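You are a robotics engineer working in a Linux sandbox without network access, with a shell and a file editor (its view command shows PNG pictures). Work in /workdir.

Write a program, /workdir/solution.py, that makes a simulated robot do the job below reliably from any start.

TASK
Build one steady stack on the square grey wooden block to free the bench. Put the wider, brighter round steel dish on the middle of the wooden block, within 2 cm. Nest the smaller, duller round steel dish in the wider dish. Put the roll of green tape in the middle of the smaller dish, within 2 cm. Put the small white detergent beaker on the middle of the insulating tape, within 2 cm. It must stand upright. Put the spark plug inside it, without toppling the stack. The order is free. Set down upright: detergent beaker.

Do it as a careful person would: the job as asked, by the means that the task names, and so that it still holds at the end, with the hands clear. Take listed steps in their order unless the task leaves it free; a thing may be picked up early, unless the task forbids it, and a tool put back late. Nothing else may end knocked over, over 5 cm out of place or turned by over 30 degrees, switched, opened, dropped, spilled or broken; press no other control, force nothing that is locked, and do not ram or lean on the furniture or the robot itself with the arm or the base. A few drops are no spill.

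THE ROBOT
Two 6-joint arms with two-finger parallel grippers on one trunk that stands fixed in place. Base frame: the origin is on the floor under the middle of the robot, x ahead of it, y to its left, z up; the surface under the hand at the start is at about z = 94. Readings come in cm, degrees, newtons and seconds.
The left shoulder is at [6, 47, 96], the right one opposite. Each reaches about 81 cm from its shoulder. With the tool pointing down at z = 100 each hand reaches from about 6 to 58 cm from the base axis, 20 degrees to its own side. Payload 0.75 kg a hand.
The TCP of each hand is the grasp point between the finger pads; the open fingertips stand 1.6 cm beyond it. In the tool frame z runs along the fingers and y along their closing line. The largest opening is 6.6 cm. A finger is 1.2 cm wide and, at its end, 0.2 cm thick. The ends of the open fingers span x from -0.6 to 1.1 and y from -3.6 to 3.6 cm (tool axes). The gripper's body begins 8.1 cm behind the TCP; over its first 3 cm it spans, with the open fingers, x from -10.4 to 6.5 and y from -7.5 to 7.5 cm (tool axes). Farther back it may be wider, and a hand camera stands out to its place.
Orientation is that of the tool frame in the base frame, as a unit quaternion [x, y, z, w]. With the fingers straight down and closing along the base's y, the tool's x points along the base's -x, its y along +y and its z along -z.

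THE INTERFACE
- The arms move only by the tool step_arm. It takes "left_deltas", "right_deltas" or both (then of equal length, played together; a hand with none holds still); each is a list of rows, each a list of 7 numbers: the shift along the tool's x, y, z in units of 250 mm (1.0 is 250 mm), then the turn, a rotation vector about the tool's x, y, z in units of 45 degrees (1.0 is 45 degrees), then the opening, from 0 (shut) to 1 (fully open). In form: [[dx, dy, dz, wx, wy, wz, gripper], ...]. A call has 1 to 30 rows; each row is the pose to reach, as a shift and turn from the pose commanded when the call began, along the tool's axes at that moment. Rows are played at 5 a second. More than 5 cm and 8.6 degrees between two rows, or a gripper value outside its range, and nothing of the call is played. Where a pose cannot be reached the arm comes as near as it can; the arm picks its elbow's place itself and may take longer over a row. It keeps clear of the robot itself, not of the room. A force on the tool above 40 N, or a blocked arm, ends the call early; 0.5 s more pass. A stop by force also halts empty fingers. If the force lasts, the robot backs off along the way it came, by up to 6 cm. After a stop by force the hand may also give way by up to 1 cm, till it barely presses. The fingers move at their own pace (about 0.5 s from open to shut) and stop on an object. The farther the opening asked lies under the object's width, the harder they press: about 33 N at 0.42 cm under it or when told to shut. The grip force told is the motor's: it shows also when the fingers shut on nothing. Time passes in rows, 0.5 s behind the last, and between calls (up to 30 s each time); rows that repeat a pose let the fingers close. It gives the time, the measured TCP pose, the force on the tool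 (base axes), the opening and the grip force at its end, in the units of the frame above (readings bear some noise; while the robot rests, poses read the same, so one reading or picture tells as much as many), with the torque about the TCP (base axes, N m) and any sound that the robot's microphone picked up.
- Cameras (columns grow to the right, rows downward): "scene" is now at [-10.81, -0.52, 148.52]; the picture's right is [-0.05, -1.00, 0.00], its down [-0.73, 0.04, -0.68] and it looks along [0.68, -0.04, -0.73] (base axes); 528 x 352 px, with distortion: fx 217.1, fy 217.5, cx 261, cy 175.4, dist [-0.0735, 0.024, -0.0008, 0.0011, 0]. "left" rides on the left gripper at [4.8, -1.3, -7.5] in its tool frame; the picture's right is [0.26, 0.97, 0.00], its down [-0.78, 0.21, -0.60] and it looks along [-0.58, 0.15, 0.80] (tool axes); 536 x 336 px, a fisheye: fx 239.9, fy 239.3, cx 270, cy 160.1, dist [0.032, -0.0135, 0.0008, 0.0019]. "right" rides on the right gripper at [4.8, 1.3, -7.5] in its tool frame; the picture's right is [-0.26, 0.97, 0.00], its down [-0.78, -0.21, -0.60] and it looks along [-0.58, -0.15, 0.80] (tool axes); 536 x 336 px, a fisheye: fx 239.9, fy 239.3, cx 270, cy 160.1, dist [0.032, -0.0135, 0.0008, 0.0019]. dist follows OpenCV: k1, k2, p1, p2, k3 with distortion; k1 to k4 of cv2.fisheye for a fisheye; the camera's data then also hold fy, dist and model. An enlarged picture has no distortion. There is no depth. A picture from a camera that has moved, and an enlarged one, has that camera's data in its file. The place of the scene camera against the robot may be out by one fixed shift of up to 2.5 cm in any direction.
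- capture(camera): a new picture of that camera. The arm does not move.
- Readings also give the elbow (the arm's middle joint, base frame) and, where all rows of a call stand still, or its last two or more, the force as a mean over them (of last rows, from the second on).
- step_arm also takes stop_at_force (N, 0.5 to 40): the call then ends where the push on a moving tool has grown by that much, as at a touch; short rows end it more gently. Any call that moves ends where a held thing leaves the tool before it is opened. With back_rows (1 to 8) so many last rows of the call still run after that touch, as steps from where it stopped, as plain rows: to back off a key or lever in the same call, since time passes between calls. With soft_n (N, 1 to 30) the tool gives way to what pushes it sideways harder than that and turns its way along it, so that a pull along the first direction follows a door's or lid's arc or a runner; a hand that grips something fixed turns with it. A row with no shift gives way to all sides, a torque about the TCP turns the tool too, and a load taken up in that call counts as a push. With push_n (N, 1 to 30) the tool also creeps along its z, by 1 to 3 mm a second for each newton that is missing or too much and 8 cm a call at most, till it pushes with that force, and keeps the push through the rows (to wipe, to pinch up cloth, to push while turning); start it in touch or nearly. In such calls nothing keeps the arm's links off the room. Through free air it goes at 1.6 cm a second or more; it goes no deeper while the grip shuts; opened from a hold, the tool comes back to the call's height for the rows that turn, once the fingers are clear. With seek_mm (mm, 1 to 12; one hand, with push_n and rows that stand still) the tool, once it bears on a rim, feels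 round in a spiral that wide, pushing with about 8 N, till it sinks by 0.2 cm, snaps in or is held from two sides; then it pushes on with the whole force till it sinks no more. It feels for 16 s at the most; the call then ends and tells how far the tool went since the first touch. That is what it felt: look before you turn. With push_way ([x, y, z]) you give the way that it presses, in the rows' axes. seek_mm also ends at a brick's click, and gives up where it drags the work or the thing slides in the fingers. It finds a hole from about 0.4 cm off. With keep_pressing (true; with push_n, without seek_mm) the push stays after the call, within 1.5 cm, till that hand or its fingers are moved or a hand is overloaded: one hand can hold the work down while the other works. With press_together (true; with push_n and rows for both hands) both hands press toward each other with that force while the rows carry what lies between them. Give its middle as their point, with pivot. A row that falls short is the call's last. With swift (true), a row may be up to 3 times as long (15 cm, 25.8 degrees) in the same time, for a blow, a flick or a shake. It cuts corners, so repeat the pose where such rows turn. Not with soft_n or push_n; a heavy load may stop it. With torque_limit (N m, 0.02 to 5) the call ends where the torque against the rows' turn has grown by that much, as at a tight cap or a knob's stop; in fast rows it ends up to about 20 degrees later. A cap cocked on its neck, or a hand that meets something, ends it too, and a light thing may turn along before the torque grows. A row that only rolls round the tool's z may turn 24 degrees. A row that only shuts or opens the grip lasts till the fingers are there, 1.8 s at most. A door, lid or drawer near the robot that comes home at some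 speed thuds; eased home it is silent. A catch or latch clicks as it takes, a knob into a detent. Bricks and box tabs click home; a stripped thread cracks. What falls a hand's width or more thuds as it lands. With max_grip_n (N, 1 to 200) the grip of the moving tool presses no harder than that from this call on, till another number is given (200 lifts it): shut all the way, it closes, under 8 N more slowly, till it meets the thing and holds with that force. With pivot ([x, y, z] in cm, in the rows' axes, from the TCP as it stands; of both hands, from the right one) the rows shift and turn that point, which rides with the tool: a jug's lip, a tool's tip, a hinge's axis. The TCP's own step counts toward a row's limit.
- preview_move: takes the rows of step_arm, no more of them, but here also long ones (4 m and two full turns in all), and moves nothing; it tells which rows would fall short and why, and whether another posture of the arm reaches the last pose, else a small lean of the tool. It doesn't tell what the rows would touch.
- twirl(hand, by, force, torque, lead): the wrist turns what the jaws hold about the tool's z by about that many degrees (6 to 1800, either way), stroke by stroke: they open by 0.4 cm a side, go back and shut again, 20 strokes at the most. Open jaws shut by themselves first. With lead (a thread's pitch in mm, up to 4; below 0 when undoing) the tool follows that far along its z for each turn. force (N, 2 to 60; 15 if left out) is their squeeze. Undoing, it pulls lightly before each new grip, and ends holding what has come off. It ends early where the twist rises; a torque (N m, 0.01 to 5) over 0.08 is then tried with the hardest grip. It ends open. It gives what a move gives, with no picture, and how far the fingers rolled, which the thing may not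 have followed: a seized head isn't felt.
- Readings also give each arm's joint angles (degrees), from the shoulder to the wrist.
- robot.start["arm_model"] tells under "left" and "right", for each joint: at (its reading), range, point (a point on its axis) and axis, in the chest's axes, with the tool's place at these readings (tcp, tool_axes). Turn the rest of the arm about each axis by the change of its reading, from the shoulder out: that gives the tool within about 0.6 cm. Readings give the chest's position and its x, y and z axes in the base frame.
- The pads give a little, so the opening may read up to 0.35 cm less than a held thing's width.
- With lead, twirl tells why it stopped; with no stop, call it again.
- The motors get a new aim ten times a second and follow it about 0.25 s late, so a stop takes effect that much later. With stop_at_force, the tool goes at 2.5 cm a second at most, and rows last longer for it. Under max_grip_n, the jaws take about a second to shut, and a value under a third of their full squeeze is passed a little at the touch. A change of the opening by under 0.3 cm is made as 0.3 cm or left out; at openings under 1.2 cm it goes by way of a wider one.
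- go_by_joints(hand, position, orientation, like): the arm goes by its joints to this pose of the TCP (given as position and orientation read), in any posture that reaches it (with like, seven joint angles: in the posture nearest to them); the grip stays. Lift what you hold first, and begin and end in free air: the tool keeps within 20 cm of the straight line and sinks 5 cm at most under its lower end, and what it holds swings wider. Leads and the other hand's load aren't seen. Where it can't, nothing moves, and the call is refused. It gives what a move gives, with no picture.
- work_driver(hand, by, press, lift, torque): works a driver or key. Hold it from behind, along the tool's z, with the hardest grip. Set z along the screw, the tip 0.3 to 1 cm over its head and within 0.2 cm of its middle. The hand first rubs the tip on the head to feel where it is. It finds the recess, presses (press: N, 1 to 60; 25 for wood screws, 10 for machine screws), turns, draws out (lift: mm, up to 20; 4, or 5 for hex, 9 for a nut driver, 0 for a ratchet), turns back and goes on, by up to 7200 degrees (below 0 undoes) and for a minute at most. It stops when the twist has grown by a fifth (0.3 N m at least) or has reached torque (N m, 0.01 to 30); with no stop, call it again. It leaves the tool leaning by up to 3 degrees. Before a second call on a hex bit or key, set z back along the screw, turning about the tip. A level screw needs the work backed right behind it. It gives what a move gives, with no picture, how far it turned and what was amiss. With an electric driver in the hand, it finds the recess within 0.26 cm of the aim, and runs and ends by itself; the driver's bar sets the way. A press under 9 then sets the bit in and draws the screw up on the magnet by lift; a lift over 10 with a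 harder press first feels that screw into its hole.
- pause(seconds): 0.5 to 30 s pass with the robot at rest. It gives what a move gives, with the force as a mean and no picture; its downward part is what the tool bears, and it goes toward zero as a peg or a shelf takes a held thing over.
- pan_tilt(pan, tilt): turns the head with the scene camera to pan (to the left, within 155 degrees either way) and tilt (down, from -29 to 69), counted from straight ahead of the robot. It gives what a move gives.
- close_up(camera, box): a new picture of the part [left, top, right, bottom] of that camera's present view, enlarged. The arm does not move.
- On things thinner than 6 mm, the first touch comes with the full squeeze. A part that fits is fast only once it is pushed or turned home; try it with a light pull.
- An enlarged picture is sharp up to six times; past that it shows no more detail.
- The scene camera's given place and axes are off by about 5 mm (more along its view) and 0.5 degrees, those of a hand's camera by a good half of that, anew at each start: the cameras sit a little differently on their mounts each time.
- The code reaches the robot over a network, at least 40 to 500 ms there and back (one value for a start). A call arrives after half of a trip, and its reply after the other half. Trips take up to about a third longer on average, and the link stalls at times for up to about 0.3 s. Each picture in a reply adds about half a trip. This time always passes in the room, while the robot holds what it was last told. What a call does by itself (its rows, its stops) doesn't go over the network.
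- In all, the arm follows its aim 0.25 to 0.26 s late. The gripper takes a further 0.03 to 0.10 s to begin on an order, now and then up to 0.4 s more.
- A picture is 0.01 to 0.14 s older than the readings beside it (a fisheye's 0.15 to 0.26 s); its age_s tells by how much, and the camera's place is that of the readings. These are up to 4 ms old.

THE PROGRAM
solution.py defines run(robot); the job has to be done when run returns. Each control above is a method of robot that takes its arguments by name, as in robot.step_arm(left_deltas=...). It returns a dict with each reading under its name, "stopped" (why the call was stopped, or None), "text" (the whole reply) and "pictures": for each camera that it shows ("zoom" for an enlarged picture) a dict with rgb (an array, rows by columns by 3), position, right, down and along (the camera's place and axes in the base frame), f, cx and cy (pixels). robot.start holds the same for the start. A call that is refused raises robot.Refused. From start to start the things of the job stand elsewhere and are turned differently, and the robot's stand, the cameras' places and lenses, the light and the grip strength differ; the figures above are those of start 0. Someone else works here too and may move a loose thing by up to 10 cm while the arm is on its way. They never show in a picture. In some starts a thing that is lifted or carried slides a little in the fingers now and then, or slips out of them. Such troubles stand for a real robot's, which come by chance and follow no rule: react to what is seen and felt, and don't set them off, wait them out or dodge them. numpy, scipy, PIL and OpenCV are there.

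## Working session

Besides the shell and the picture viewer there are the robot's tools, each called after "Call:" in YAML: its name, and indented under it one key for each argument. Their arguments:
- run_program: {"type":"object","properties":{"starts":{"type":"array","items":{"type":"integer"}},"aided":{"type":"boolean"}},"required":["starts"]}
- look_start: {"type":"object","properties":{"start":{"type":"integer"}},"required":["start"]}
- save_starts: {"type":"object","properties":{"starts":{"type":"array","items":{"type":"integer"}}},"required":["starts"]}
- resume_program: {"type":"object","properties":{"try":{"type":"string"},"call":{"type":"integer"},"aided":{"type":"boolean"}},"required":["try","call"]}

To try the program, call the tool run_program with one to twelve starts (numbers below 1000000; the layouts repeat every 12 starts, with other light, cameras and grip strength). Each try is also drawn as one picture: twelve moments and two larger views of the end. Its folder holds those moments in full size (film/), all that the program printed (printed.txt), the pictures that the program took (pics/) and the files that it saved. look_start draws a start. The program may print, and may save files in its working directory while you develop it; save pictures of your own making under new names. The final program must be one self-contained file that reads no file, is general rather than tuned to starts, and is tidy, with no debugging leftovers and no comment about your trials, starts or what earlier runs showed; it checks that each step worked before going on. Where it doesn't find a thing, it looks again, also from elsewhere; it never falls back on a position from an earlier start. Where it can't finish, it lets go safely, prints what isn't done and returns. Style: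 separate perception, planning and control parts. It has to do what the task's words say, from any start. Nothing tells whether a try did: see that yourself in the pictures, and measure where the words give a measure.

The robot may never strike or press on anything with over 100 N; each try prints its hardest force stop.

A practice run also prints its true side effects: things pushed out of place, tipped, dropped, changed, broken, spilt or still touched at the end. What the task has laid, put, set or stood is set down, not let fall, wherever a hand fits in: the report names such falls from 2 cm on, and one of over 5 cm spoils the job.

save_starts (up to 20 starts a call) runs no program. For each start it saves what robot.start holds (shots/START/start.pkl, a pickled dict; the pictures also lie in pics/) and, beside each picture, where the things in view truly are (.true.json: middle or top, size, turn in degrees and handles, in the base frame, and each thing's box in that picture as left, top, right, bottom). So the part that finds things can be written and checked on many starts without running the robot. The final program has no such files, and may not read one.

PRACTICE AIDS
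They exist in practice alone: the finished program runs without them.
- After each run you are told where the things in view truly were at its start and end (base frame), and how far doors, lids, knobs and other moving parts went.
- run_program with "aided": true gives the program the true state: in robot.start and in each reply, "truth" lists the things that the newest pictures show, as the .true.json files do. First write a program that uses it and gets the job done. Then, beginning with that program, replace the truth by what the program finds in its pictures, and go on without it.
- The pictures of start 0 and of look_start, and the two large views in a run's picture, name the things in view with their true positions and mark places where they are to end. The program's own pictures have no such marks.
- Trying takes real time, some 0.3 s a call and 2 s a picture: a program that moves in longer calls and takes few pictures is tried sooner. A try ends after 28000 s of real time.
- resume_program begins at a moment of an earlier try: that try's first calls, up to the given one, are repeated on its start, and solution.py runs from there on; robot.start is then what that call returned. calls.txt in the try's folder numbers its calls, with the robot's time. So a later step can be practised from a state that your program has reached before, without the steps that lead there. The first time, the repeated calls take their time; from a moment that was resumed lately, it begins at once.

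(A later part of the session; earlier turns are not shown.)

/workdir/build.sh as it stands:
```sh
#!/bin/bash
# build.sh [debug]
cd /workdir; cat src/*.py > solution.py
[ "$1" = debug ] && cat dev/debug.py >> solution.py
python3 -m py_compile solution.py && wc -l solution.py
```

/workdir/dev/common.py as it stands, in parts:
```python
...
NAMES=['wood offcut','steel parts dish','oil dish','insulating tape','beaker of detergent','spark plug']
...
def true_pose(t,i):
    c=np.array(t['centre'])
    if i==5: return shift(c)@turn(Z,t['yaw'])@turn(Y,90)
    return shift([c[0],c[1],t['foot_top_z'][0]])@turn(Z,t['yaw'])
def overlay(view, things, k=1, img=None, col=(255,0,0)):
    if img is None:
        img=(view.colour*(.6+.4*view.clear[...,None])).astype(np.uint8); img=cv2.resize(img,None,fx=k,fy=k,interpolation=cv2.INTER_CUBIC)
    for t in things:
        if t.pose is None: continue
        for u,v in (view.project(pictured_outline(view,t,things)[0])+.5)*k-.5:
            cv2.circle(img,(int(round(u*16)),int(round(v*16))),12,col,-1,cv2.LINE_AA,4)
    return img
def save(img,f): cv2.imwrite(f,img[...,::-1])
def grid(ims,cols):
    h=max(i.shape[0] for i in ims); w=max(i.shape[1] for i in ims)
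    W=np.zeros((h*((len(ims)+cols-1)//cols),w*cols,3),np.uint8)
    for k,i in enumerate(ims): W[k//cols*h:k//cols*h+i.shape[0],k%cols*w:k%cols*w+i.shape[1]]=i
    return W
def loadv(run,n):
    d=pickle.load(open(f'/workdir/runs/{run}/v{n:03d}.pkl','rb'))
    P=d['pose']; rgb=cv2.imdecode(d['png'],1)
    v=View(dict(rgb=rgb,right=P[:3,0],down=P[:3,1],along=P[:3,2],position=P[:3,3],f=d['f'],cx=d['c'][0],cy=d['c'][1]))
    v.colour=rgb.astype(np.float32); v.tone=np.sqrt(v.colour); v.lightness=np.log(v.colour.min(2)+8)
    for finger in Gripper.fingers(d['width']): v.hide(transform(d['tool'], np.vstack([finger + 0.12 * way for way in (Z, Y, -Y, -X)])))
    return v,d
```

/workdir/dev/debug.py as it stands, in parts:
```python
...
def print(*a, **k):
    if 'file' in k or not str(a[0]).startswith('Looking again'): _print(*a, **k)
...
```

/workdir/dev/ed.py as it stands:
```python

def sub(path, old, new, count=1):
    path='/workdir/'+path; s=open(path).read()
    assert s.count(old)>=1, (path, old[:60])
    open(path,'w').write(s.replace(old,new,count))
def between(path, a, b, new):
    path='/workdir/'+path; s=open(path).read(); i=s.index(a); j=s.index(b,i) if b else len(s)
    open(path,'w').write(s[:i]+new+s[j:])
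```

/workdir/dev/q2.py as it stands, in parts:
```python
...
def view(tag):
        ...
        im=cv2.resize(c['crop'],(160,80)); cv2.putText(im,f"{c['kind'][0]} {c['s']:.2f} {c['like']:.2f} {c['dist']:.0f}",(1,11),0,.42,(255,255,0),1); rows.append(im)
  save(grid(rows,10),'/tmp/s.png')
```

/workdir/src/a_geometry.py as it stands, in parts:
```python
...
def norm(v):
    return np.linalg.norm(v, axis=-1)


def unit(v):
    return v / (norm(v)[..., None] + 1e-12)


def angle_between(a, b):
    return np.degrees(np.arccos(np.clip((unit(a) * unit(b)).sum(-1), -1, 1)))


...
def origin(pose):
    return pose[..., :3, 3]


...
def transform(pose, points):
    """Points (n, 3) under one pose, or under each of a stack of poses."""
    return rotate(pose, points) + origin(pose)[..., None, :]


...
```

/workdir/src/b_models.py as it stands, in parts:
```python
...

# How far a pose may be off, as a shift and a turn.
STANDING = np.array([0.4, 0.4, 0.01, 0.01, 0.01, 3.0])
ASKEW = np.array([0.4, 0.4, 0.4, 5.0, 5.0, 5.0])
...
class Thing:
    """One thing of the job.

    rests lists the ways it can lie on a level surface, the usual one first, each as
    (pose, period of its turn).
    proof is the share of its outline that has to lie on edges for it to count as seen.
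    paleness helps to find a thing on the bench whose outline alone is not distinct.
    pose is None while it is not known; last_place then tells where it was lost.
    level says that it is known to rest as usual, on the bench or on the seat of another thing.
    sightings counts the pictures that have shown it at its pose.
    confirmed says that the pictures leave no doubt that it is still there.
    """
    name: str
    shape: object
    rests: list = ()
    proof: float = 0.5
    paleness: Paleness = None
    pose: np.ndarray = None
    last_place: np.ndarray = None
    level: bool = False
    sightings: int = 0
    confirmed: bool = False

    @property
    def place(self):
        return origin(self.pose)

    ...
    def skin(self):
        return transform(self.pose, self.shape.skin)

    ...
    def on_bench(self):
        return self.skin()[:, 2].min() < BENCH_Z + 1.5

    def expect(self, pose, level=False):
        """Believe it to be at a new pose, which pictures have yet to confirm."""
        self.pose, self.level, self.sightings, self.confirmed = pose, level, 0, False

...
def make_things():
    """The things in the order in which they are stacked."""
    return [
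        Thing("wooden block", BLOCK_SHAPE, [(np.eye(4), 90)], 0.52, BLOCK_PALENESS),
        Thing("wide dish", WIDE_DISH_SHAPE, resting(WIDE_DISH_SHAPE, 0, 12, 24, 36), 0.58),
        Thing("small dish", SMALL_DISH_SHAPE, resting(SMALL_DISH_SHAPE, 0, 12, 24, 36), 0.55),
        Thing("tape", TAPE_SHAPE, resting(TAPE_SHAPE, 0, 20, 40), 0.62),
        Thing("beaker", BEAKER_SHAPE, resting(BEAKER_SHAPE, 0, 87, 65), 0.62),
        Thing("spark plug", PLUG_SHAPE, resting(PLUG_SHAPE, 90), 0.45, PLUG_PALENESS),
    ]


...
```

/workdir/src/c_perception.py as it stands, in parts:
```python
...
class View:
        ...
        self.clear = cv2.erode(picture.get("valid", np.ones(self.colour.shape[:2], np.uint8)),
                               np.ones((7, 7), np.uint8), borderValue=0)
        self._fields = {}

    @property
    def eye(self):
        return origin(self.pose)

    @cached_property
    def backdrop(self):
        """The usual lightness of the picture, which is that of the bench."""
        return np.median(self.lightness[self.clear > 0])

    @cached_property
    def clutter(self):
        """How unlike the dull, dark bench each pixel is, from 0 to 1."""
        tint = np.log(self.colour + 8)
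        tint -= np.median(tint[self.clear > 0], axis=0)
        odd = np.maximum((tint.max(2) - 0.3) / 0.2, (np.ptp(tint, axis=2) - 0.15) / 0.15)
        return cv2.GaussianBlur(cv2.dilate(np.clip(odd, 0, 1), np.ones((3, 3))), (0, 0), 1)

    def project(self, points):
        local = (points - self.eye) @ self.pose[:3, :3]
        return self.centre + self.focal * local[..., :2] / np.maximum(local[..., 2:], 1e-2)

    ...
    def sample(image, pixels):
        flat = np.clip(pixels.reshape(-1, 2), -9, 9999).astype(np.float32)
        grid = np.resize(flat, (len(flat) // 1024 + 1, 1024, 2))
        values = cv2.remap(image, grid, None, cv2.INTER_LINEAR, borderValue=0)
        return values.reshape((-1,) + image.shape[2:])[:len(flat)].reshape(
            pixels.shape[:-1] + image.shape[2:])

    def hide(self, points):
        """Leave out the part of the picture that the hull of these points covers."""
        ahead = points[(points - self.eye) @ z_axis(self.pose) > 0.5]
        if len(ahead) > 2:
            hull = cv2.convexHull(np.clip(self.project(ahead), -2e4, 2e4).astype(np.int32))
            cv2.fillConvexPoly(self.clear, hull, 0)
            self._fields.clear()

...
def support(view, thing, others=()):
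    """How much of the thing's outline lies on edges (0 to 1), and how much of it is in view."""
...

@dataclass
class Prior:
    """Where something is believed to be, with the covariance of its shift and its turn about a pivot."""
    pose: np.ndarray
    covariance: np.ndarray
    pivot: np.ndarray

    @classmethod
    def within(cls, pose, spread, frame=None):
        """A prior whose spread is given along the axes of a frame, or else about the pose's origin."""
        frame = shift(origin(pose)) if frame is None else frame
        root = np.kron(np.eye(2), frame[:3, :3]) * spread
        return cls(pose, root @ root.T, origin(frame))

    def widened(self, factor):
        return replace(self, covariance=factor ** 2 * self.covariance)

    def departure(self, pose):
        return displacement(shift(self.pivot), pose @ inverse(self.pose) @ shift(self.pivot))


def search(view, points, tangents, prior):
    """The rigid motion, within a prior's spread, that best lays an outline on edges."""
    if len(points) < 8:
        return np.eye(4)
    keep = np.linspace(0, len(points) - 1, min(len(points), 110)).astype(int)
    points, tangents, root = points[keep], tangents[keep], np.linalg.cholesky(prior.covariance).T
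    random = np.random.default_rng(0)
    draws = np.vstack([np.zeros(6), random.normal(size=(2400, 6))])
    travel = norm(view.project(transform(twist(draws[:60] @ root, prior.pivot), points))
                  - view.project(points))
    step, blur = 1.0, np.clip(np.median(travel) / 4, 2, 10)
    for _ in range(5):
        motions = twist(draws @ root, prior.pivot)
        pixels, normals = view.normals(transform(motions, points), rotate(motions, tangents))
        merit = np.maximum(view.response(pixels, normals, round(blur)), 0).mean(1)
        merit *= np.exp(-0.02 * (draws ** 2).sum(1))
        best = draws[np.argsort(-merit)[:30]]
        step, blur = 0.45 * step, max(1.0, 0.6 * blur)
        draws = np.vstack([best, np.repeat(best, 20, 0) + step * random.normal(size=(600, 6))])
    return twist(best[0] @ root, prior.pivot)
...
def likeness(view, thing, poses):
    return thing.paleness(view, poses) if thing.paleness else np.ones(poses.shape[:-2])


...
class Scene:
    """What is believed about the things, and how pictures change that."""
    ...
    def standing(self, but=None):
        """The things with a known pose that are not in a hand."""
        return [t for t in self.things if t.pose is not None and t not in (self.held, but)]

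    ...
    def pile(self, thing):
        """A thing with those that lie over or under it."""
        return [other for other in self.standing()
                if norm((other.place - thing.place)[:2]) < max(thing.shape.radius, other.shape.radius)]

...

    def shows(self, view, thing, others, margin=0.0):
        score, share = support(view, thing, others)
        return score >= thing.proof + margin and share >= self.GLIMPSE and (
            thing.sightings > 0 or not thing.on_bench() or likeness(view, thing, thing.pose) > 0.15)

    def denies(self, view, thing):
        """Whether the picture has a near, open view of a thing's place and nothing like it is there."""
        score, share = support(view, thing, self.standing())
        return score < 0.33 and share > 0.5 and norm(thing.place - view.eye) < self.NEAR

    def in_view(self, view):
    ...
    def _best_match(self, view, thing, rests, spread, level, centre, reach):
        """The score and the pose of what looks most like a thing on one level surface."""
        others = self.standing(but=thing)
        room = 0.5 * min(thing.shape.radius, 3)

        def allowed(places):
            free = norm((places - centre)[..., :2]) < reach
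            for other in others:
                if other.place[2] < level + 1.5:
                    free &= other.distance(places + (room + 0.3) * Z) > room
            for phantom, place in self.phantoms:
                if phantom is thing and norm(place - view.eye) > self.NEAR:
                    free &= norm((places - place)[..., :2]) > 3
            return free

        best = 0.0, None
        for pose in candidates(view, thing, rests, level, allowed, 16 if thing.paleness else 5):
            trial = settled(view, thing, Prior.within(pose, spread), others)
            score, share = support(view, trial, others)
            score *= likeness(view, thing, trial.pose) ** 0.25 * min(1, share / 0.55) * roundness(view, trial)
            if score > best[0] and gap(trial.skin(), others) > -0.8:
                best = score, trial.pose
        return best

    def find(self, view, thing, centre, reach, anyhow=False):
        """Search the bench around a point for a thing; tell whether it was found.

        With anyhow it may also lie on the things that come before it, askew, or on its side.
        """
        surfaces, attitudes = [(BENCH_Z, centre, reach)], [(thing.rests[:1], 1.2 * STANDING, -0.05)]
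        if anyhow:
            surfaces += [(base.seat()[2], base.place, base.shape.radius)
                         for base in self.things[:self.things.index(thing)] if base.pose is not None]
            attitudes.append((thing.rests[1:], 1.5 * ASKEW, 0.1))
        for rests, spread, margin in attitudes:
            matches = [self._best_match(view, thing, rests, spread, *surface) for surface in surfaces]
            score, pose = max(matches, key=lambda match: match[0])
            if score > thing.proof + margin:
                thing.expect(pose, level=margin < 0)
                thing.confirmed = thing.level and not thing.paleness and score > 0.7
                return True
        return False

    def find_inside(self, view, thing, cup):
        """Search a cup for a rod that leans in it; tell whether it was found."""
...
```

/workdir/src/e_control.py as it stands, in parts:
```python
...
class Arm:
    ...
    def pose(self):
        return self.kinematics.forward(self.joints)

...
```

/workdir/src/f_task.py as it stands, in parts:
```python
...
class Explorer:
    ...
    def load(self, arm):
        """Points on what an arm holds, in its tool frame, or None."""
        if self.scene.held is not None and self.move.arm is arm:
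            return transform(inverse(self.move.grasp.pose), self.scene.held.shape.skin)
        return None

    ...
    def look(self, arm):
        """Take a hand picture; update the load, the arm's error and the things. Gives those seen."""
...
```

```bash
cd /workdir/dev && python3 - <<'EOF'
from ed import *
M='src/b_models.py'; P='src/c_perception.py'
between(M,'@dataclass\nclass Paleness:','# How far a pose may be off','''@dataclass
class Paleness:
    """Tells a colourless thing by an even patch on it that is lighter than its surround.

    contrast is the range of lightness over which the patch goes from too dark to light enough.
    evenness is how much the patch may vary, and bareness how unlike the bench the surround may be.
    detail is the least number of pixels a cm at which this can be told.
    """
    body: np.ndarray
    patch: np.ndarray
    surround: np.ndarray
    contrast: tuple
    evenness: float
    bareness: float
    detail: float

    def __call__(self, view, poses):
        body, patch, surround = (view.project(transform(poses, points))
                                 for points in (self.body, self.patch, self.surround))
        shown, inner = view.sample(view.clear, patch) + 1e-6, view.sample(view.lightness, patch)
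        level = np.average(inner, -1, shown)
        variance = np.average((inner - level[..., None]) ** 2, -1, shown)
        outer = np.where(view.sample(view.clear, surround), view.sample(view.lightness, surround), view.backdrop)
        flaws = (variance / self.evenness ** 2
                 + (np.median(np.abs(outer - view.backdrop), axis=-1) / self.bareness) ** 2
                 + (np.maximum(view.sample(view.chroma, body).mean(-1) - 0.15, 0) / 0.08) ** 2)
        sight = view.eye - origin(poses)
        judged = (shown.mean(-1) > 0.15) & (view.focal > self.detail * norm(sight)) & (unit(sight)[..., 2] > 0.42)
        return judged * np.exp(-flaws) * np.interp(level - np.median(outer, axis=-1), self.contrast, (0, 1))


BLOCK_TOP = np.array(list(product((-5, -1.7, 1.7, 5), (-5, -1.7, 1.7, 5), [5.0])))
BLOCK_PALENESS = Paleness(
    body=BLOCK_TOP, patch=BLOCK_TOP,
    surround=np.array([(x, y, 5) for x, y in product((-8, -3, 3, 8), repeat=2) if 8 in (abs(x), abs(y))]),
    contrast=(0.0, 0.25), evenness=0.13, bareness=1.0, detail=3.0)
PLUG_PALENESS = Paleness(
    body=np.linspace(-3 * Z, 3 * Z, 7), patch=np.linspace((-0.15, 0, 1.4), (-0.15, 0, 2.2), 3),
    surround=np.array([(0, side * y, z) for side in (-1, 1) for y, z in (
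        (0.7, -4.9), (2.2, -3.0), (2.4, -1.0), (2.0, 0.8), (1.7, 2.0), (1.4, 3.4), (0.7, 4.8))]),
    contrast=(0.15, 0.55), evenness=0.6, bareness=0.3, detail=5.3)

''')
between(P,'    @cached_property\n    def clutter','    def project','''    @cached_property
    def chroma(self):
        """How far the hue of each pixel is from that of the grey bench."""
        tint = np.log(self.colour + 8)
        return np.ptp(tint - np.median(tint[self.clear > 0], axis=0), axis=2) * self.clear

''')
sub(P,'trial.pose) ** 0.25 *','trial.pose) ** 0.35 *')
EOF
cat > q4.py <<'EOF'
from q2 import *
C=pickle.load(open('/tmp/plugcrops.pkl','rb')); plug=make_things()[5]
for c in C:
    c['like']=float(plug.paleness(view(c['tag']),c['pose'])); c['score']=c['s']*c['like']**.35*min(1,c['share']/.55)
best={}
for c in C:
    b=best.setdefault(c['tag'],{'T':0,'F':0,'near':0}); b[c['kind']]=max(b[c['kind']],c['score'])
print('head',[(t[1],round(b['T'],2),round(b['near'],2),round(b['F'],2)) for t,b in best.items() if t[0]=='head'])
print('hand T',np.sort([b['T'] for t,b in best.items() if t[0]!='head' and b['T']]))
print('hand F',np.sort([b['F'] for t,b in best.items() if t[0]!='head'])[-12:])
print('F likes',[(round(c['s'],2),round(c['like'],2),round(c['dist'])) for c in sorted(C,key=lambda c:-c['score']) if c['kind']=='F'][:10])
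print('T likes',np.percentile([c['like'] for c in C if c['kind']=='T'],[0,5,10,25,50]))
# block likeness at its true pose in hand views
L=[]
for run in ('010_start0','010_start1','010_start4','010_start5','010_start6','010_start7','009_start2','009_start3'):
    for n in range(2,9):
        try: v,d=loadv(run,n)
        except Exception: continue
        v.pose=d['after']; b=make_things()[0]; b.pose=d['after_poses'][0]
        if b.pose is None or norm(b.place-origin(true_pose(d['truth'][NAMES[0]],0)))>2: continue
        if d['held']: h=make_things()[d['held']]; h.pose=d['after_poses'][d['held']]; v.hide(h.skin())
        s,sh=support(v,b)
        if sh>.25: L.append((round(float(b.paleness(v,b.pose)),2),round(sh,2)))
print(sorted(L))
EOF
python3 q4.py | sed 's/np.float64//g; s/[()]//g'
```

```text
head [0, 0.56, 0, 0.25, 1, 0.32, 0.34, 0.18, 2, 0.45, 0, 0.12, 3, 0.27, 0.33, 0.18, 4, 0.47, 0, 0.17, 5, 0.45, 0, 0.18, 6, 0.55, 0, 0.21, 7, 0.34, 0.3, 0.19, 8, 0.52, 0, 0.2, 10, 0.52, 0, 0.22, 11, 0.54, 0, 0.22, 19, 0.34, 0, 0.26]
hand T [0.32 0.36 0.39 0.43 0.44 0.46 0.46 0.48 0.56 0.57 0.57 0.57 0.57 0.57 0.58 0.59 0.59 0.6  0.6  0.6  0.6  0.61 0.62 0.62 0.62 0.62 0.62 0.63 0.63 0.63 0.63 0.64 0.65]
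hand F [0.29 0.29 0.3  0.3  0.31 0.32 0.33 0.35 0.37 0.4  0.42 0.45]
F likes [0.5, 0.75, 40, 0.68, 0.83, 37, 0.42, 0.98, 12, 0.52, 0.58, 15, 0.49, 0.44, 26, 0.37, 0.86, 42, 0.39, 0.64, 43, 0.32, 1.0, 37, 0.4, 0.5, 25, 0.38, 0.56, 40]
T likes [0.   0.43 0.6  0.74 0.86]
[0.32, 0.54, 0.72, 0.5, 0.87, 0.92, 0.89, 0.37, 0.89, 0.93, 0.9, 0.9, 0.9, 0.94, 0.91, 0.98, 0.92, 0.98, 0.93, 0.57, 0.94, 0.45, 0.94, 0.92, 0.95, 0.44, 0.95, 0.44, 0.95, 0.74, 0.96, 0.99, 0.97, 0.55, 0.99, 0.39]
```

```bash
cd /workdir/dev && python3 - <<'EOF'
from ed import *
M='src/b_models.py'; P='src/c_perception.py'
sub(M,'''    proof is the share of its outline that has to lie on edges for it to count as seen.
''','''    proof is the share of its outline that has to lie on edges for it to count as seen,
    and hint the score that makes a place worth a closer look.
''')
sub(M,"    proof: float = 0.5\n","    proof: float = 0.5\n    hint: float = 0.5\n")
sub(M,"0.52, BLOCK_PALENESS","0.52, 0.45, BLOCK_PALENESS")
sub(M,"24, 36), 0.58)","24, 36), 0.58, 0.55)")
sub(M,"24, 36), 0.55)","24, 36), 0.55, 0.52)")
sub(M,"20, 40), 0.62)","20, 40), 0.62, 0.6)")
sub(M,"87, 65), 0.62)","87, 65), 0.62, 0.6)")
sub(M,"0.45, PLUG_PALENESS","0.39, 0.3, PLUG_PALENESS")
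between(P,"    def shows(self","    def denies",'''    def shows(self, view, thing, others, margin=0.0):
        """Whether a thing is seen at its pose. A bare, pale one has to look pale, too."""
        score, share = support(view, thing, others)
        bare = thing.on_bench() and all(other.place[2] < thing.place[2] + 2 for other in self.pile(thing))
        if bare and (share > 0.7 or not thing.sightings) and (
                share < self.FAIR_VIEW or likeness(view, thing, thing.pose) < 0.2):
            return False
        return score >= thing.proof + margin and share >= self.GLIMPSE

''')
sub(P,"[(thing.rests[:1], 1.2 * STANDING, -0.05)]","[(thing.rests[:1], 1.2 * STANDING, thing.hint)]")
sub(P,"1.5 * ASKEW, 0.1))","1.5 * ASKEW, thing.proof + 0.1))")
sub(P,"for rests, spread, margin in attitudes:","for rests, spread, least in attitudes:")
sub(P,'''            if score > thing.proof + margin:
                thing.expect(pose, level=margin < 0)''','''            if score > least:
                thing.expect(pose, level=least == thing.hint)''')
EOF
cat > q5.py <<'EOF'
from q2 import *
C=pickle.load(open('/tmp/plugcrops.pkl','rb')); plug=make_things()[5]
C=[c for c in C if c['kind']=='F' and c['tag'][0]!='head' and c['s']>.36]
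for c in C:
    c['like']=float(plug.paleness(view(c['tag']),c['pose'])); c['score']=c['s']*c['like']**.35*min(1,c['share']/.55)
ims=[]
for c in sorted(C,key=lambda c:-c['score'])[:6]:
    v=view(c['tag']); im=overlay(v,[replace(plug,pose=c['pose'])]); cv2.putText(im,f"{c['tag']} {c['score']:.2f}",(4,20),0,.7,(255,255,0),2); ims.append(cv2.resize(im,(300,300)))
save(grid(ims,6),'/tmp/s.png')
# empty / filled cup
for run,ns in (('010_start0',range(36,46)),('010_start1',range(29,41)),('010_start6',range(28,62)),('009_start2',range(30,48)),('009_start3',range(30,46)),('010_start7',range(28,53))):
    for n in ns:
        try: v,d=loadv(run,n)
        except Exception: continue
        if d['held'] is not None or d['after_poses'][4] is None: continue
        v.pose=d['after']; sc=Scene()
        for t,p in zip(sc.things,d['after_poses'][:5]): t.pose=p
        cup,pl=sc.things[4:]
        if support(v,cup,sc.standing())[0]<.62: continue
        a=angle_between(v.eye-cup.place-7.5*Z,Z); r=sc.find_inside(v,pl,cup)
        print(run,n,'IN' if d['truth'][NAMES[5]]['centre'][2]>104 else 'empty',f'{a:.0f}deg {norm(v.eye-cup.place):.0f}cm',r, np.round(support(v,pl,sc.standing()),2) if r else '')
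EOF
python3 q5.py
```

```text
010_start0 44 IN 66deg 18cm False 
010_start0 45 IN 50deg 26cm True [0.47 0.47]
010_start1 31 empty 56deg 18cm False 
010_start1 39 IN 10deg 21cm True [0.59 0.88]
010_start1 40 IN 7deg 20cm True [0.73 1.  ]
010_start6 32 empty 54deg 19cm False 
010_start6 59 IN 62deg 19cm True [0.56 0.32]
010_start6 60 IN 6deg 20cm True [0.68 1.  ]
009_start2 31 empty 54deg 19cm False 
009_start2 39 empty 63deg 32cm False 
009_start2 46 IN 54deg 19cm True [0.66 0.36]
009_start2 47 IN 6deg 19cm True [0.7 1. ]
009_start3 34 empty 53deg 19cm False 
009_start3 36 empty 57deg 23cm False 
009_start3 45 IN 64deg 19cm True [0.53 0.33]
010_start7 28 empty 60deg 17cm False 
010_start7 34 empty 57deg 19cm False 
010_start7 49 IN 66deg 19cm False 
```

View /tmp/s.png

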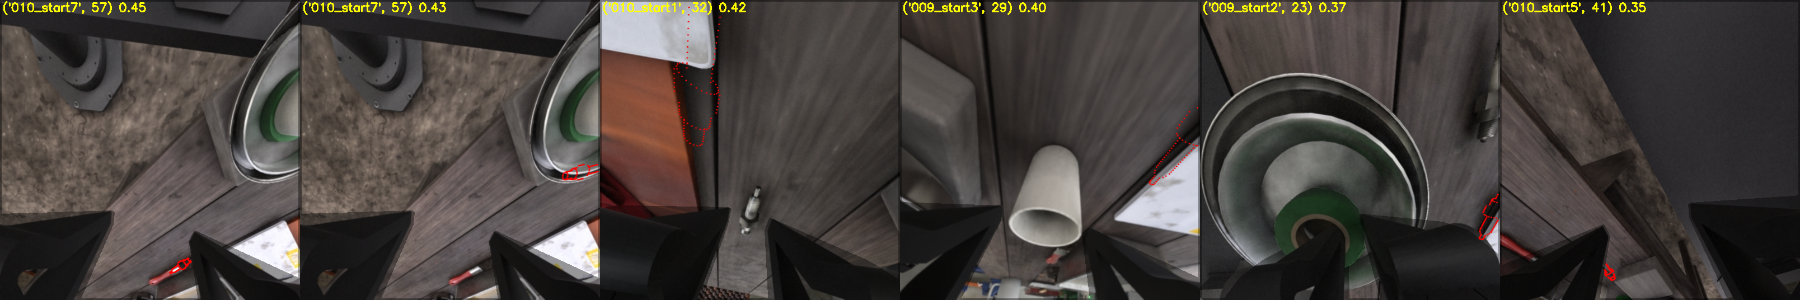

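```bash
cd /workdir && ./build.sh debug && wc -l src/*.py solution.py && ls && ls dev
```

```text
2011 solution.py
   111 src/a_geometry.py
   292 src/b_models.py
   504 src/c_perception.py
   399 src/d_planning.py
   179 src/e_control.py
   403 src/f_task.py
  2011 solution.py
  3899 total
__pycache__
build.sh
dev
pics
runs
shots
solution.py
src
start0
b1.py
base.py
common.py
d1.py
d2.py
d3.py
d4.py
debug.py
e1.py
e2.py
ed.py
f1.py
g1.py
h1.py
h2.py
h3.py
h4.py
k1.py
kin.py
lay.py
m1.py
m2.py
m3.py
mont.py
p1.py
p2.py
q1.py
q2.py
q3.py
q4.py
q5.py
sheet.py
src_run010
t1.py
t2.py
t3.py
t4.py
t5.py
t6.py
t7.py
t8.py
vis.py
```

```bash
cd /workdir && cat src/a_geometry.py src/b_models.py
```

```text
"""Stack two dishes, a roll of tape, a beaker and a spark plug on a wooden block.

Lengths are in cm, angles in degrees, poses are 4x4 matrices in the base frame.

Models       shapes of the things and of the gripper
Perception   finds and tracks the things by fitting their outlines to pictures
Planning     chooses a hand, a grasp and clear, reachable ways
Control      moves the arms and works the cameras
Task         pick, place, check and recover
"""
from dataclasses import dataclass, replace
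from functools import cached_property
from itertools import product, takewhile

import cv2
import numpy as np
from scipy.linalg import block_diag
from scipy.ndimage import maximum_filter
from scipy.spatial import ConvexHull
from scipy.spatial.transform import Rotation

# ============================================================================
# Geometry
# ============================================================================

X, Y, Z = np.eye(3)


def norm(v):
    return np.linalg.norm(v, axis=-1)


def unit(v):
    return v / (norm(v)[..., None] + 1e-12)


def angle_between(a, b):
    return np.degrees(np.arccos(np.clip((unit(a) * unit(b)).sum(-1), -1, 1)))


def bearing(v):
    return np.degrees(np.arctan2(v[..., 1], v[..., 0]))


def shift(offset):
    offset = np.asarray(offset, float)
    pose = np.zeros(offset.shape[:-1] + (4, 4)) + np.eye(4)
    pose[..., :3, 3] = offset
    return pose


def spin(vector, pivot=(0.0, 0.0, 0.0)):
    """The turn by a rotation vector about a point."""
    vector = np.asarray(vector, float)
    pose = shift(np.zeros_like(vector))
    matrices = Rotation.from_rotvec(vector.reshape(-1, 3), degrees=True).as_matrix()
    pose[..., :3, :3] = matrices.reshape(vector.shape + (3,))
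    return shift(pivot) @ pose @ shift(np.negative(pivot))


def turn(axis, degrees, pivot=(0.0, 0.0, 0.0)):
    return spin(np.asarray(degrees, float)[..., None] * axis, pivot)


def twist(six, pivot):
    """The motion given by a shift and a rotation vector about a point."""
    return shift(six[..., :3]) @ spin(six[..., 3:], pivot)


def rotation_vector(pose):
    return Rotation.from_matrix(pose[..., :3, :3]).as_rotvec(degrees=True)


def inverse(pose):
    return np.linalg.inv(pose)


def origin(pose):
    return pose[..., :3, 3]


def z_axis(pose):
    return pose[..., :3, 2]


def rotate(pose, vectors):
    return vectors @ np.swapaxes(pose[..., :3, :3], -1, -2)


def transform(pose, points):
    """Points (n, 3) under one pose, or under each of a stack of poses."""
    return rotate(pose, points) + origin(pose)[..., None, :]


def displacement(start, end):
    """The shift, and the turn about its own origin, that take one pose to another."""
    return np.concatenate([origin(end) - origin(start), rotation_vector(end @ inverse(start))], -1)


def straight_line(start, end, count):
    share = np.linspace(0, 1, count)[:, None]
    return twist(share * displacement(start, end), origin(start)) @ start


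def box_points(low, high, step):
    """Points on the faces of a box."""
    axes = [np.linspace(a, b, int(np.ceil((b - a) / step)) + 1) for a, b in zip(low, high)]
    points = np.array(list(product(*axes)))
    return points[(np.isclose(points, low) | np.isclose(points, high)).any(1)]


# ============================================================================
# Models
# ============================================================================

BENCH_Z = 94.0


class Block:
    """A square block with softened edges; the origin is in the middle of its foot."""

    def __init__(self, side, height):
        self.half = np.array([side, side, height]) / 2
        self.radius = self.reach = side / np.sqrt(2)
        self.height = self.seat = height
        self.skin = box_points(-self.half, self.half, 2.0) + Z * height / 2

    def distance(self, points):
        excess = np.abs(points - Z * self.half[2]) - self.half
        return norm(np.maximum(excess, 0)) + np.minimum(excess.max(-1), 0)

    def outline(self, eye):
        """Points and tangents of the silhouette seen from the eye."""
        half = self.half[0] - 0.06
        along = np.linspace(-half + 0.6, half - 0.6, 22)[:, None]
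        heights = np.linspace(0.5, self.height - 0.5, 7)[:, None]
        sides = [X, Y, -X, -Y]
        facing = [eye @ side > half for side in sides]
        points, tangents = [], []
        for k, side in enumerate(sides):
            across = sides[k - 1]
            level = 0.04 if facing[k] else self.height - 0.06
            points.append(half * side + along * across + level * Z)
            tangents.append(np.tile(across, (len(along), 1)))
            if facing[k] != facing[k - 1]:
                points.append(half * (side + across) + heights * Z)
                tangents.append(np.tile(Z, (len(heights), 1)))
        return np.vstack(points), np.vstack(tangents)


class Lathe:
    """A solid of revolution about z, given by its cross-section as (radius, height) corners.

    rings are its sharp circular edges, flanks the straight stretches of its silhouette,
    and seat is the height at which it carries another thing.
    """

    CELL, MARGIN = 0.025, 1.0

    def __init__(self, section, rings, flanks, seat=0.0, spacing=0.45):
        section = np.array(section, float)
        self.rings, self.flanks, self.seat, self.spacing = rings, flanks, seat, spacing
        self.radius, self.height = section.max(0)
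        self.reach = max(self.radius, -section[:, 1].min())
        self.corner = np.array([0.0, section[:, 1].min() - self.MARGIN])
        size = ((section.max(0) + self.MARGIN - self.corner) / self.CELL).astype(int)
        solid = np.zeros(size[::-1], np.uint8)
        cv2.fillPoly(solid, [np.round((section - self.corner) / self.CELL).astype(np.int32)], 1)
        self.table = self.CELL * (cv2.distanceTransform(1 - solid, cv2.DIST_L2, 5)
                                  - cv2.distanceTransform(solid, cv2.DIST_L2, 5))
        self.skin = np.vstack([self._circle(r, h, 16)[0] for r, h in section if r > 0])

    @staticmethod
    def _circle(radius, height, count):
        angles = np.arange(count) * 2 * np.pi / count
        outward = np.stack([np.cos(angles), np.sin(angles), 0 * angles], 1)
        return radius * outward + height * Z, np.cross(Z, outward)

    def distance(self, points):
        cell = (np.stack([np.hypot(points[..., 0], points[..., 1]), points[..., 2]], -1)
                - self.corner) / self.CELL
        inside = np.clip(cell, 0, np.array(self.table.shape[::-1]) - 1)
        index = (inside + 0.5).astype(int)
        return self.table[index[..., 1], index[..., 0]] + norm(cell - inside) * self.CELL

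    def outline(self, eye):
        """Points and tangents of the edges and of the silhouette seen from the eye."""
        parts = [self._circle(r, h, max(8, round(2 * np.pi * r / self.spacing)))
                 for r, h in self.rings]
        for (r0, h0), (r1, h1) in self.flanks:
            radius_at_eye = r0 + (r1 - r0) * (eye[2] - h0) / (h1 - h0)
            if abs(radius_at_eye) >= norm(eye[:2]):
                continue
            count = max(2, round(1.5 * abs(h1 - h0) / self.spacing))
            share = (np.arange(count)[:, None] + 0.5) / count
            for sign in (-1, 1):
                angle = np.arctan2(eye[1], eye[0]) + sign * np.arccos(radius_at_eye / norm(eye[:2]))
                outward = np.array([np.cos(angle), np.sin(angle), 0.0])
                start, end = r0 * outward + h0 * Z, r1 * outward + h1 * Z
                parts.append((start + share * (end - start), np.tile(unit(end - start), (count, 1))))
        return np.vstack([p for p, _ in parts]), np.vstack([t for _, t in parts])


BLOCK_SHAPE = Block(13.0, 5.0)
WIDE_DISH_SHAPE = Lathe(
    section=[(0, 0), (4.5, 0), (4.5, 0.9), (6.55, 0.9), (7.3, 3.9), (7.4, 4.2), (7.1, 4.2),
             (6.36, 1.2), (0, 1.2)],
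    rings=[(7.36, 4.22), (6.36, 1.2)], flanks=[], seat=1.4)
SMALL_DISH_SHAPE = Lathe(
    section=[(0, 0), (5.75, 0), (6.33, 3.5), (6.1, 3.5), (5.62, 0.38), (0, 0.38)],
    rings=[(6.3, 3.5), (5.64, 0.38), (5.78, 0.1)], flanks=[], seat=0.4)
TAPE_SHAPE = Lathe(
    section=[(1.7, 0), (3.1, 0), (3.1, 1.9), (1.7, 1.9)],
    rings=[(3.1, 1.9), (2.01, 1.9), (1.7, 1.9), (3.1, 0.0)], flanks=[], seat=1.9, spacing=0.35)
BEAKER_SHAPE = Lathe(
    section=[(0, 0), (2.25, 0), (2.5, 0.4), (2.87, 7.5), (2.65, 7.5), (2.28, 0.4), (0, 0.4)],
    rings=[(2.87, 7.5), (2.65, 7.5), (2.38, 0.15)], flanks=[((2.5, 0.5), (2.87, 7.4))],
    seat=0.4, spacing=0.35)
PLUG_SHAPE = Lathe(
    section=[(0, -3.55), (0.64, -3.34), (0.64, -2.04), (0.92, -2.04), (0.92, -1.28), (1.16, -1.28),
             (1.16, -0.18), (0.59, -0.18), (0.59, 2.39), (0.24, 2.85), (0.24, 3.6), (0, 3.6)],
    rings=[(0.62, -3.34), (0.92, -2.04), (1.05, -0.18), (0.22, 3.6)],
    flanks=[((0.64, -3.3), (0.64, -2.1)), ((0.92, -2.0), (0.92, -1.32)),
            ((1.16, -1.24), (1.16, -0.22)), ((0.59, -0.12), (0.59, 2.39)),
            ((0.59, 2.39), (0.36, 2.8)), ((0.22, 2.88), (0.22, 3.55))],
    spacing=0.25)


@dataclass
class Paleness:
    """Tells a colourless thing by an even patch on it that is lighter than its surround.

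    contrast is the range of lightness over which the patch goes from too dark to light enough.
    evenness is how much the patch may vary, and bareness how unlike the bench the surround may be.
    detail is the least number of pixels a cm at which this can be told.
    """
    body: np.ndarray
    patch: np.ndarray
    surround: np.ndarray
    contrast: tuple
    evenness: float
    bareness: float
    detail: float

    def __call__(self, view, poses):
        body, patch, surround = (view.project(transform(poses, points))
                                 for points in (self.body, self.patch, self.surround))
        shown, inner = view.sample(view.clear, patch) + 1e-6, view.sample(view.lightness, patch)
        level = np.average(inner, -1, shown)
        variance = np.average((inner - level[..., None]) ** 2, -1, shown)
        outer = np.where(view.sample(view.clear, surround), view.sample(view.lightness, surround), view.backdrop)
        flaws = (variance / self.evenness ** 2
                 + (np.median(np.abs(outer - view.backdrop), axis=-1) / self.bareness) ** 2
                 + (np.maximum(view.sample(view.chroma, body).mean(-1) - 0.15, 0) / 0.08) ** 2)
        sight = view.eye - origin(poses)
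        judged = (shown.mean(-1) > 0.15) & (view.focal > self.detail * norm(sight)) & (unit(sight)[..., 2] > 0.42)
        return judged * np.exp(-flaws) * np.interp(level - np.median(outer, axis=-1), self.contrast, (0, 1))


BLOCK_TOP = np.array(list(product((-5, -1.7, 1.7, 5), (-5, -1.7, 1.7, 5), [5.0])))
BLOCK_PALENESS = Paleness(
    body=BLOCK_TOP, patch=BLOCK_TOP,
    surround=np.array([(x, y, 5) for x, y in product((-8, -3, 3, 8), repeat=2) if 8 in (abs(x), abs(y))]),
    contrast=(0.0, 0.25), evenness=0.13, bareness=1.0, detail=3.0)
PLUG_PALENESS = Paleness(
    body=np.linspace(-3 * Z, 3 * Z, 7), patch=np.linspace((-0.15, 0, 1.4), (-0.15, 0, 2.2), 3),
    surround=np.array([(0, side * y, z) for side in (-1, 1) for y, z in (
        (0.7, -4.9), (2.2, -3.0), (2.4, -1.0), (2.0, 0.8), (1.7, 2.0), (1.4, 3.4), (0.7, 4.8))]),
    contrast=(0.15, 0.55), evenness=0.6, bareness=0.3, detail=5.3)

# How far a pose may be off, as a shift and a turn.
STANDING = np.array([0.4, 0.4, 0.01, 0.01, 0.01, 3.0])
ASKEW = np.array([0.4, 0.4, 0.4, 5.0, 5.0, 5.0])


@dataclass(eq=False)
class Thing:
    """One thing of the job.

    rests lists the ways it can lie on a level surface, the usual one first, each as
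    (pose, period of its turn).
    proof is the share of its outline that has to lie on edges for it to count as seen,
    and hint the score that makes a place worth a closer look.
    paleness helps to find a thing on the bench whose outline alone is not distinct.
    pose is None while it is not known; last_place then tells where it was lost.
    level says that it is known to rest as usual, on the bench or on the seat of another thing.
    sightings counts the pictures that have shown it at its pose.
    confirmed says that the pictures leave no doubt that it is still there.
    """
    name: str
    shape: object
    rests: list = ()
    proof: float = 0.5
    hint: float = 0.5
    paleness: Paleness = None
    pose: np.ndarray = None
    last_place: np.ndarray = None
    level: bool = False
    sightings: int = 0
    confirmed: bool = False

    @property
    def place(self):
        return origin(self.pose)

    @property
    def doubt(self):
        return (STANDING if self.level else ASKEW) * max(0.75 ** self.sightings, 0.4)

    def distance(self, points):
        return self.shape.distance((points - self.place) @ self.pose[:3, :3])

    def skin(self):
        return transform(self.pose, self.shape.skin)

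    def seat(self):
        return self.place + self.shape.seat * Z

    def on_bench(self):
        return self.skin()[:, 2].min() < BENCH_Z + 1.5

    def expect(self, pose, level=False):
        """Believe it to be at a new pose, which pictures have yet to confirm."""
        self.pose, self.level, self.sightings, self.confirmed = pose, level, 0, False

    def lose(self):
        self.last_place = self.place
        self.expect(None)


def gap(points, things):
    """How far each set of points stays from the things."""
    least = np.full(points.shape[:-2], np.inf)
    for thing in things:
        near = norm(points - thing.place) < thing.shape.radius + thing.shape.height + 4
        distances = np.full(near.shape, np.inf)
        distances[near] = thing.distance(points[near])
        least = np.minimum(least, distances.min(-1))
    return least


def resting(shape, *tilts):
    """The rests of a round shape that touches a surface with its axis at each of the tilts."""
    return [(shift(-rotate(turn(Y, tilt), shape.skin)[:, 2].min() * Z) @ turn(Y, tilt), 360 if tilt else 0)
            for tilt in tilts]


def make_things():
    """The things in the order in which they are stacked."""
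    return [
        Thing("wooden block", BLOCK_SHAPE, [(np.eye(4), 90)], 0.52, 0.45, BLOCK_PALENESS),
        Thing("wide dish", WIDE_DISH_SHAPE, resting(WIDE_DISH_SHAPE, 0, 12, 24, 36), 0.58, 0.55),
        Thing("small dish", SMALL_DISH_SHAPE, resting(SMALL_DISH_SHAPE, 0, 12, 24, 36), 0.55, 0.52),
        Thing("tape", TAPE_SHAPE, resting(TAPE_SHAPE, 0, 20, 40), 0.62, 0.6),
        Thing("beaker", BEAKER_SHAPE, resting(BEAKER_SHAPE, 0, 87, 65), 0.62, 0.6),
        Thing("spark plug", PLUG_SHAPE, resting(PLUG_SHAPE, 90), 0.39, 0.3, PLUG_PALENESS),
    ]


class Gripper:
    """The hand in its tool frame: two wedge-shaped fingers on a rail, a camera and its mount."""

    OPEN = 6.6
    TIP = np.array([0.5, 0.0, 1.6])
    EYE = np.array([4.8, 0.0, -7.5])
    # Cross-sections of a shut finger: z, least and greatest x, inner and outer y.
    SECTIONS = np.array([(-8.0, -2.0, 2.4, 0.6, 2.6), (-4.2, -2.3, 2.7, 0.45, 2.55),
                         (-1.4, -1.02, 1.62, 0.25, 1.43), (1.6, 0.05, 1.02, -0.04, 0.1)])
    BODY = [box_points((-2.4, -7.5, -10.6), (2.4, 7.5, -8.0), 1.7),
            box_points((2.4, -2.6, -9.5), (6.2, 2.6, -6.5), 1.9),
            box_points((-11.2, -2.7, -14.5), (-5.5, 2.7, -9.0), 1.9),
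            box_points((-5.5, -3.0, -21.0), (3.0, 3.0, -10.6), 3.0)]

    @classmethod
    def corners(cls, z, opening, side):
        """The four corners of a finger's cross-section at each z."""
        low, high, inner, outer = (np.interp(z, cls.SECTIONS[:, 0], c) for c in cls.SECTIONS.T[1:])
        return np.stack([np.stack([x, side * (y + opening / 2), z], -1)
                         for x, y in ((low, inner), (high, inner), (high, outer), (low, outer))])

    @classmethod
    def fingers(cls, opening):
        z = np.r_[np.arange(1.6, -2, -0.4), np.arange(-2.2, -8, -0.8)]
        return [cls.corners(z, opening, side).reshape(-1, 3) for side in (-1, 1)]

    @classmethod
    def outline(cls, eye):
        """The silhouette of the open fingers' ends, as the hand's own camera sees it."""
        lines = []
        for side in (-1, 1):
            tip, root = cls.corners(np.array([1.6, -1.4]), cls.OPEN, side).swapaxes(0, 1)
            rays = (tip + root) / 2 - eye
            spread = rays @ np.cross(rays.mean(0), root.mean(0) - tip.mean(0)) / norm(rays)
            lines += [np.linspace(tip[k], root[k], 24)[1:] for k in (spread.argmin(), spread.argmax())]
            lines.append(np.linspace(tip[0], tip[1], 8)[1:-1])
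        return np.vstack(lines), np.vstack([unit(np.gradient(line, axis=0)) for line in lines])

    @staticmethod
    def distance(points):
        """The outline is all in sight of the hand's camera, so nothing of it counts as hidden."""
        return np.ones(points.shape[:-1])
```

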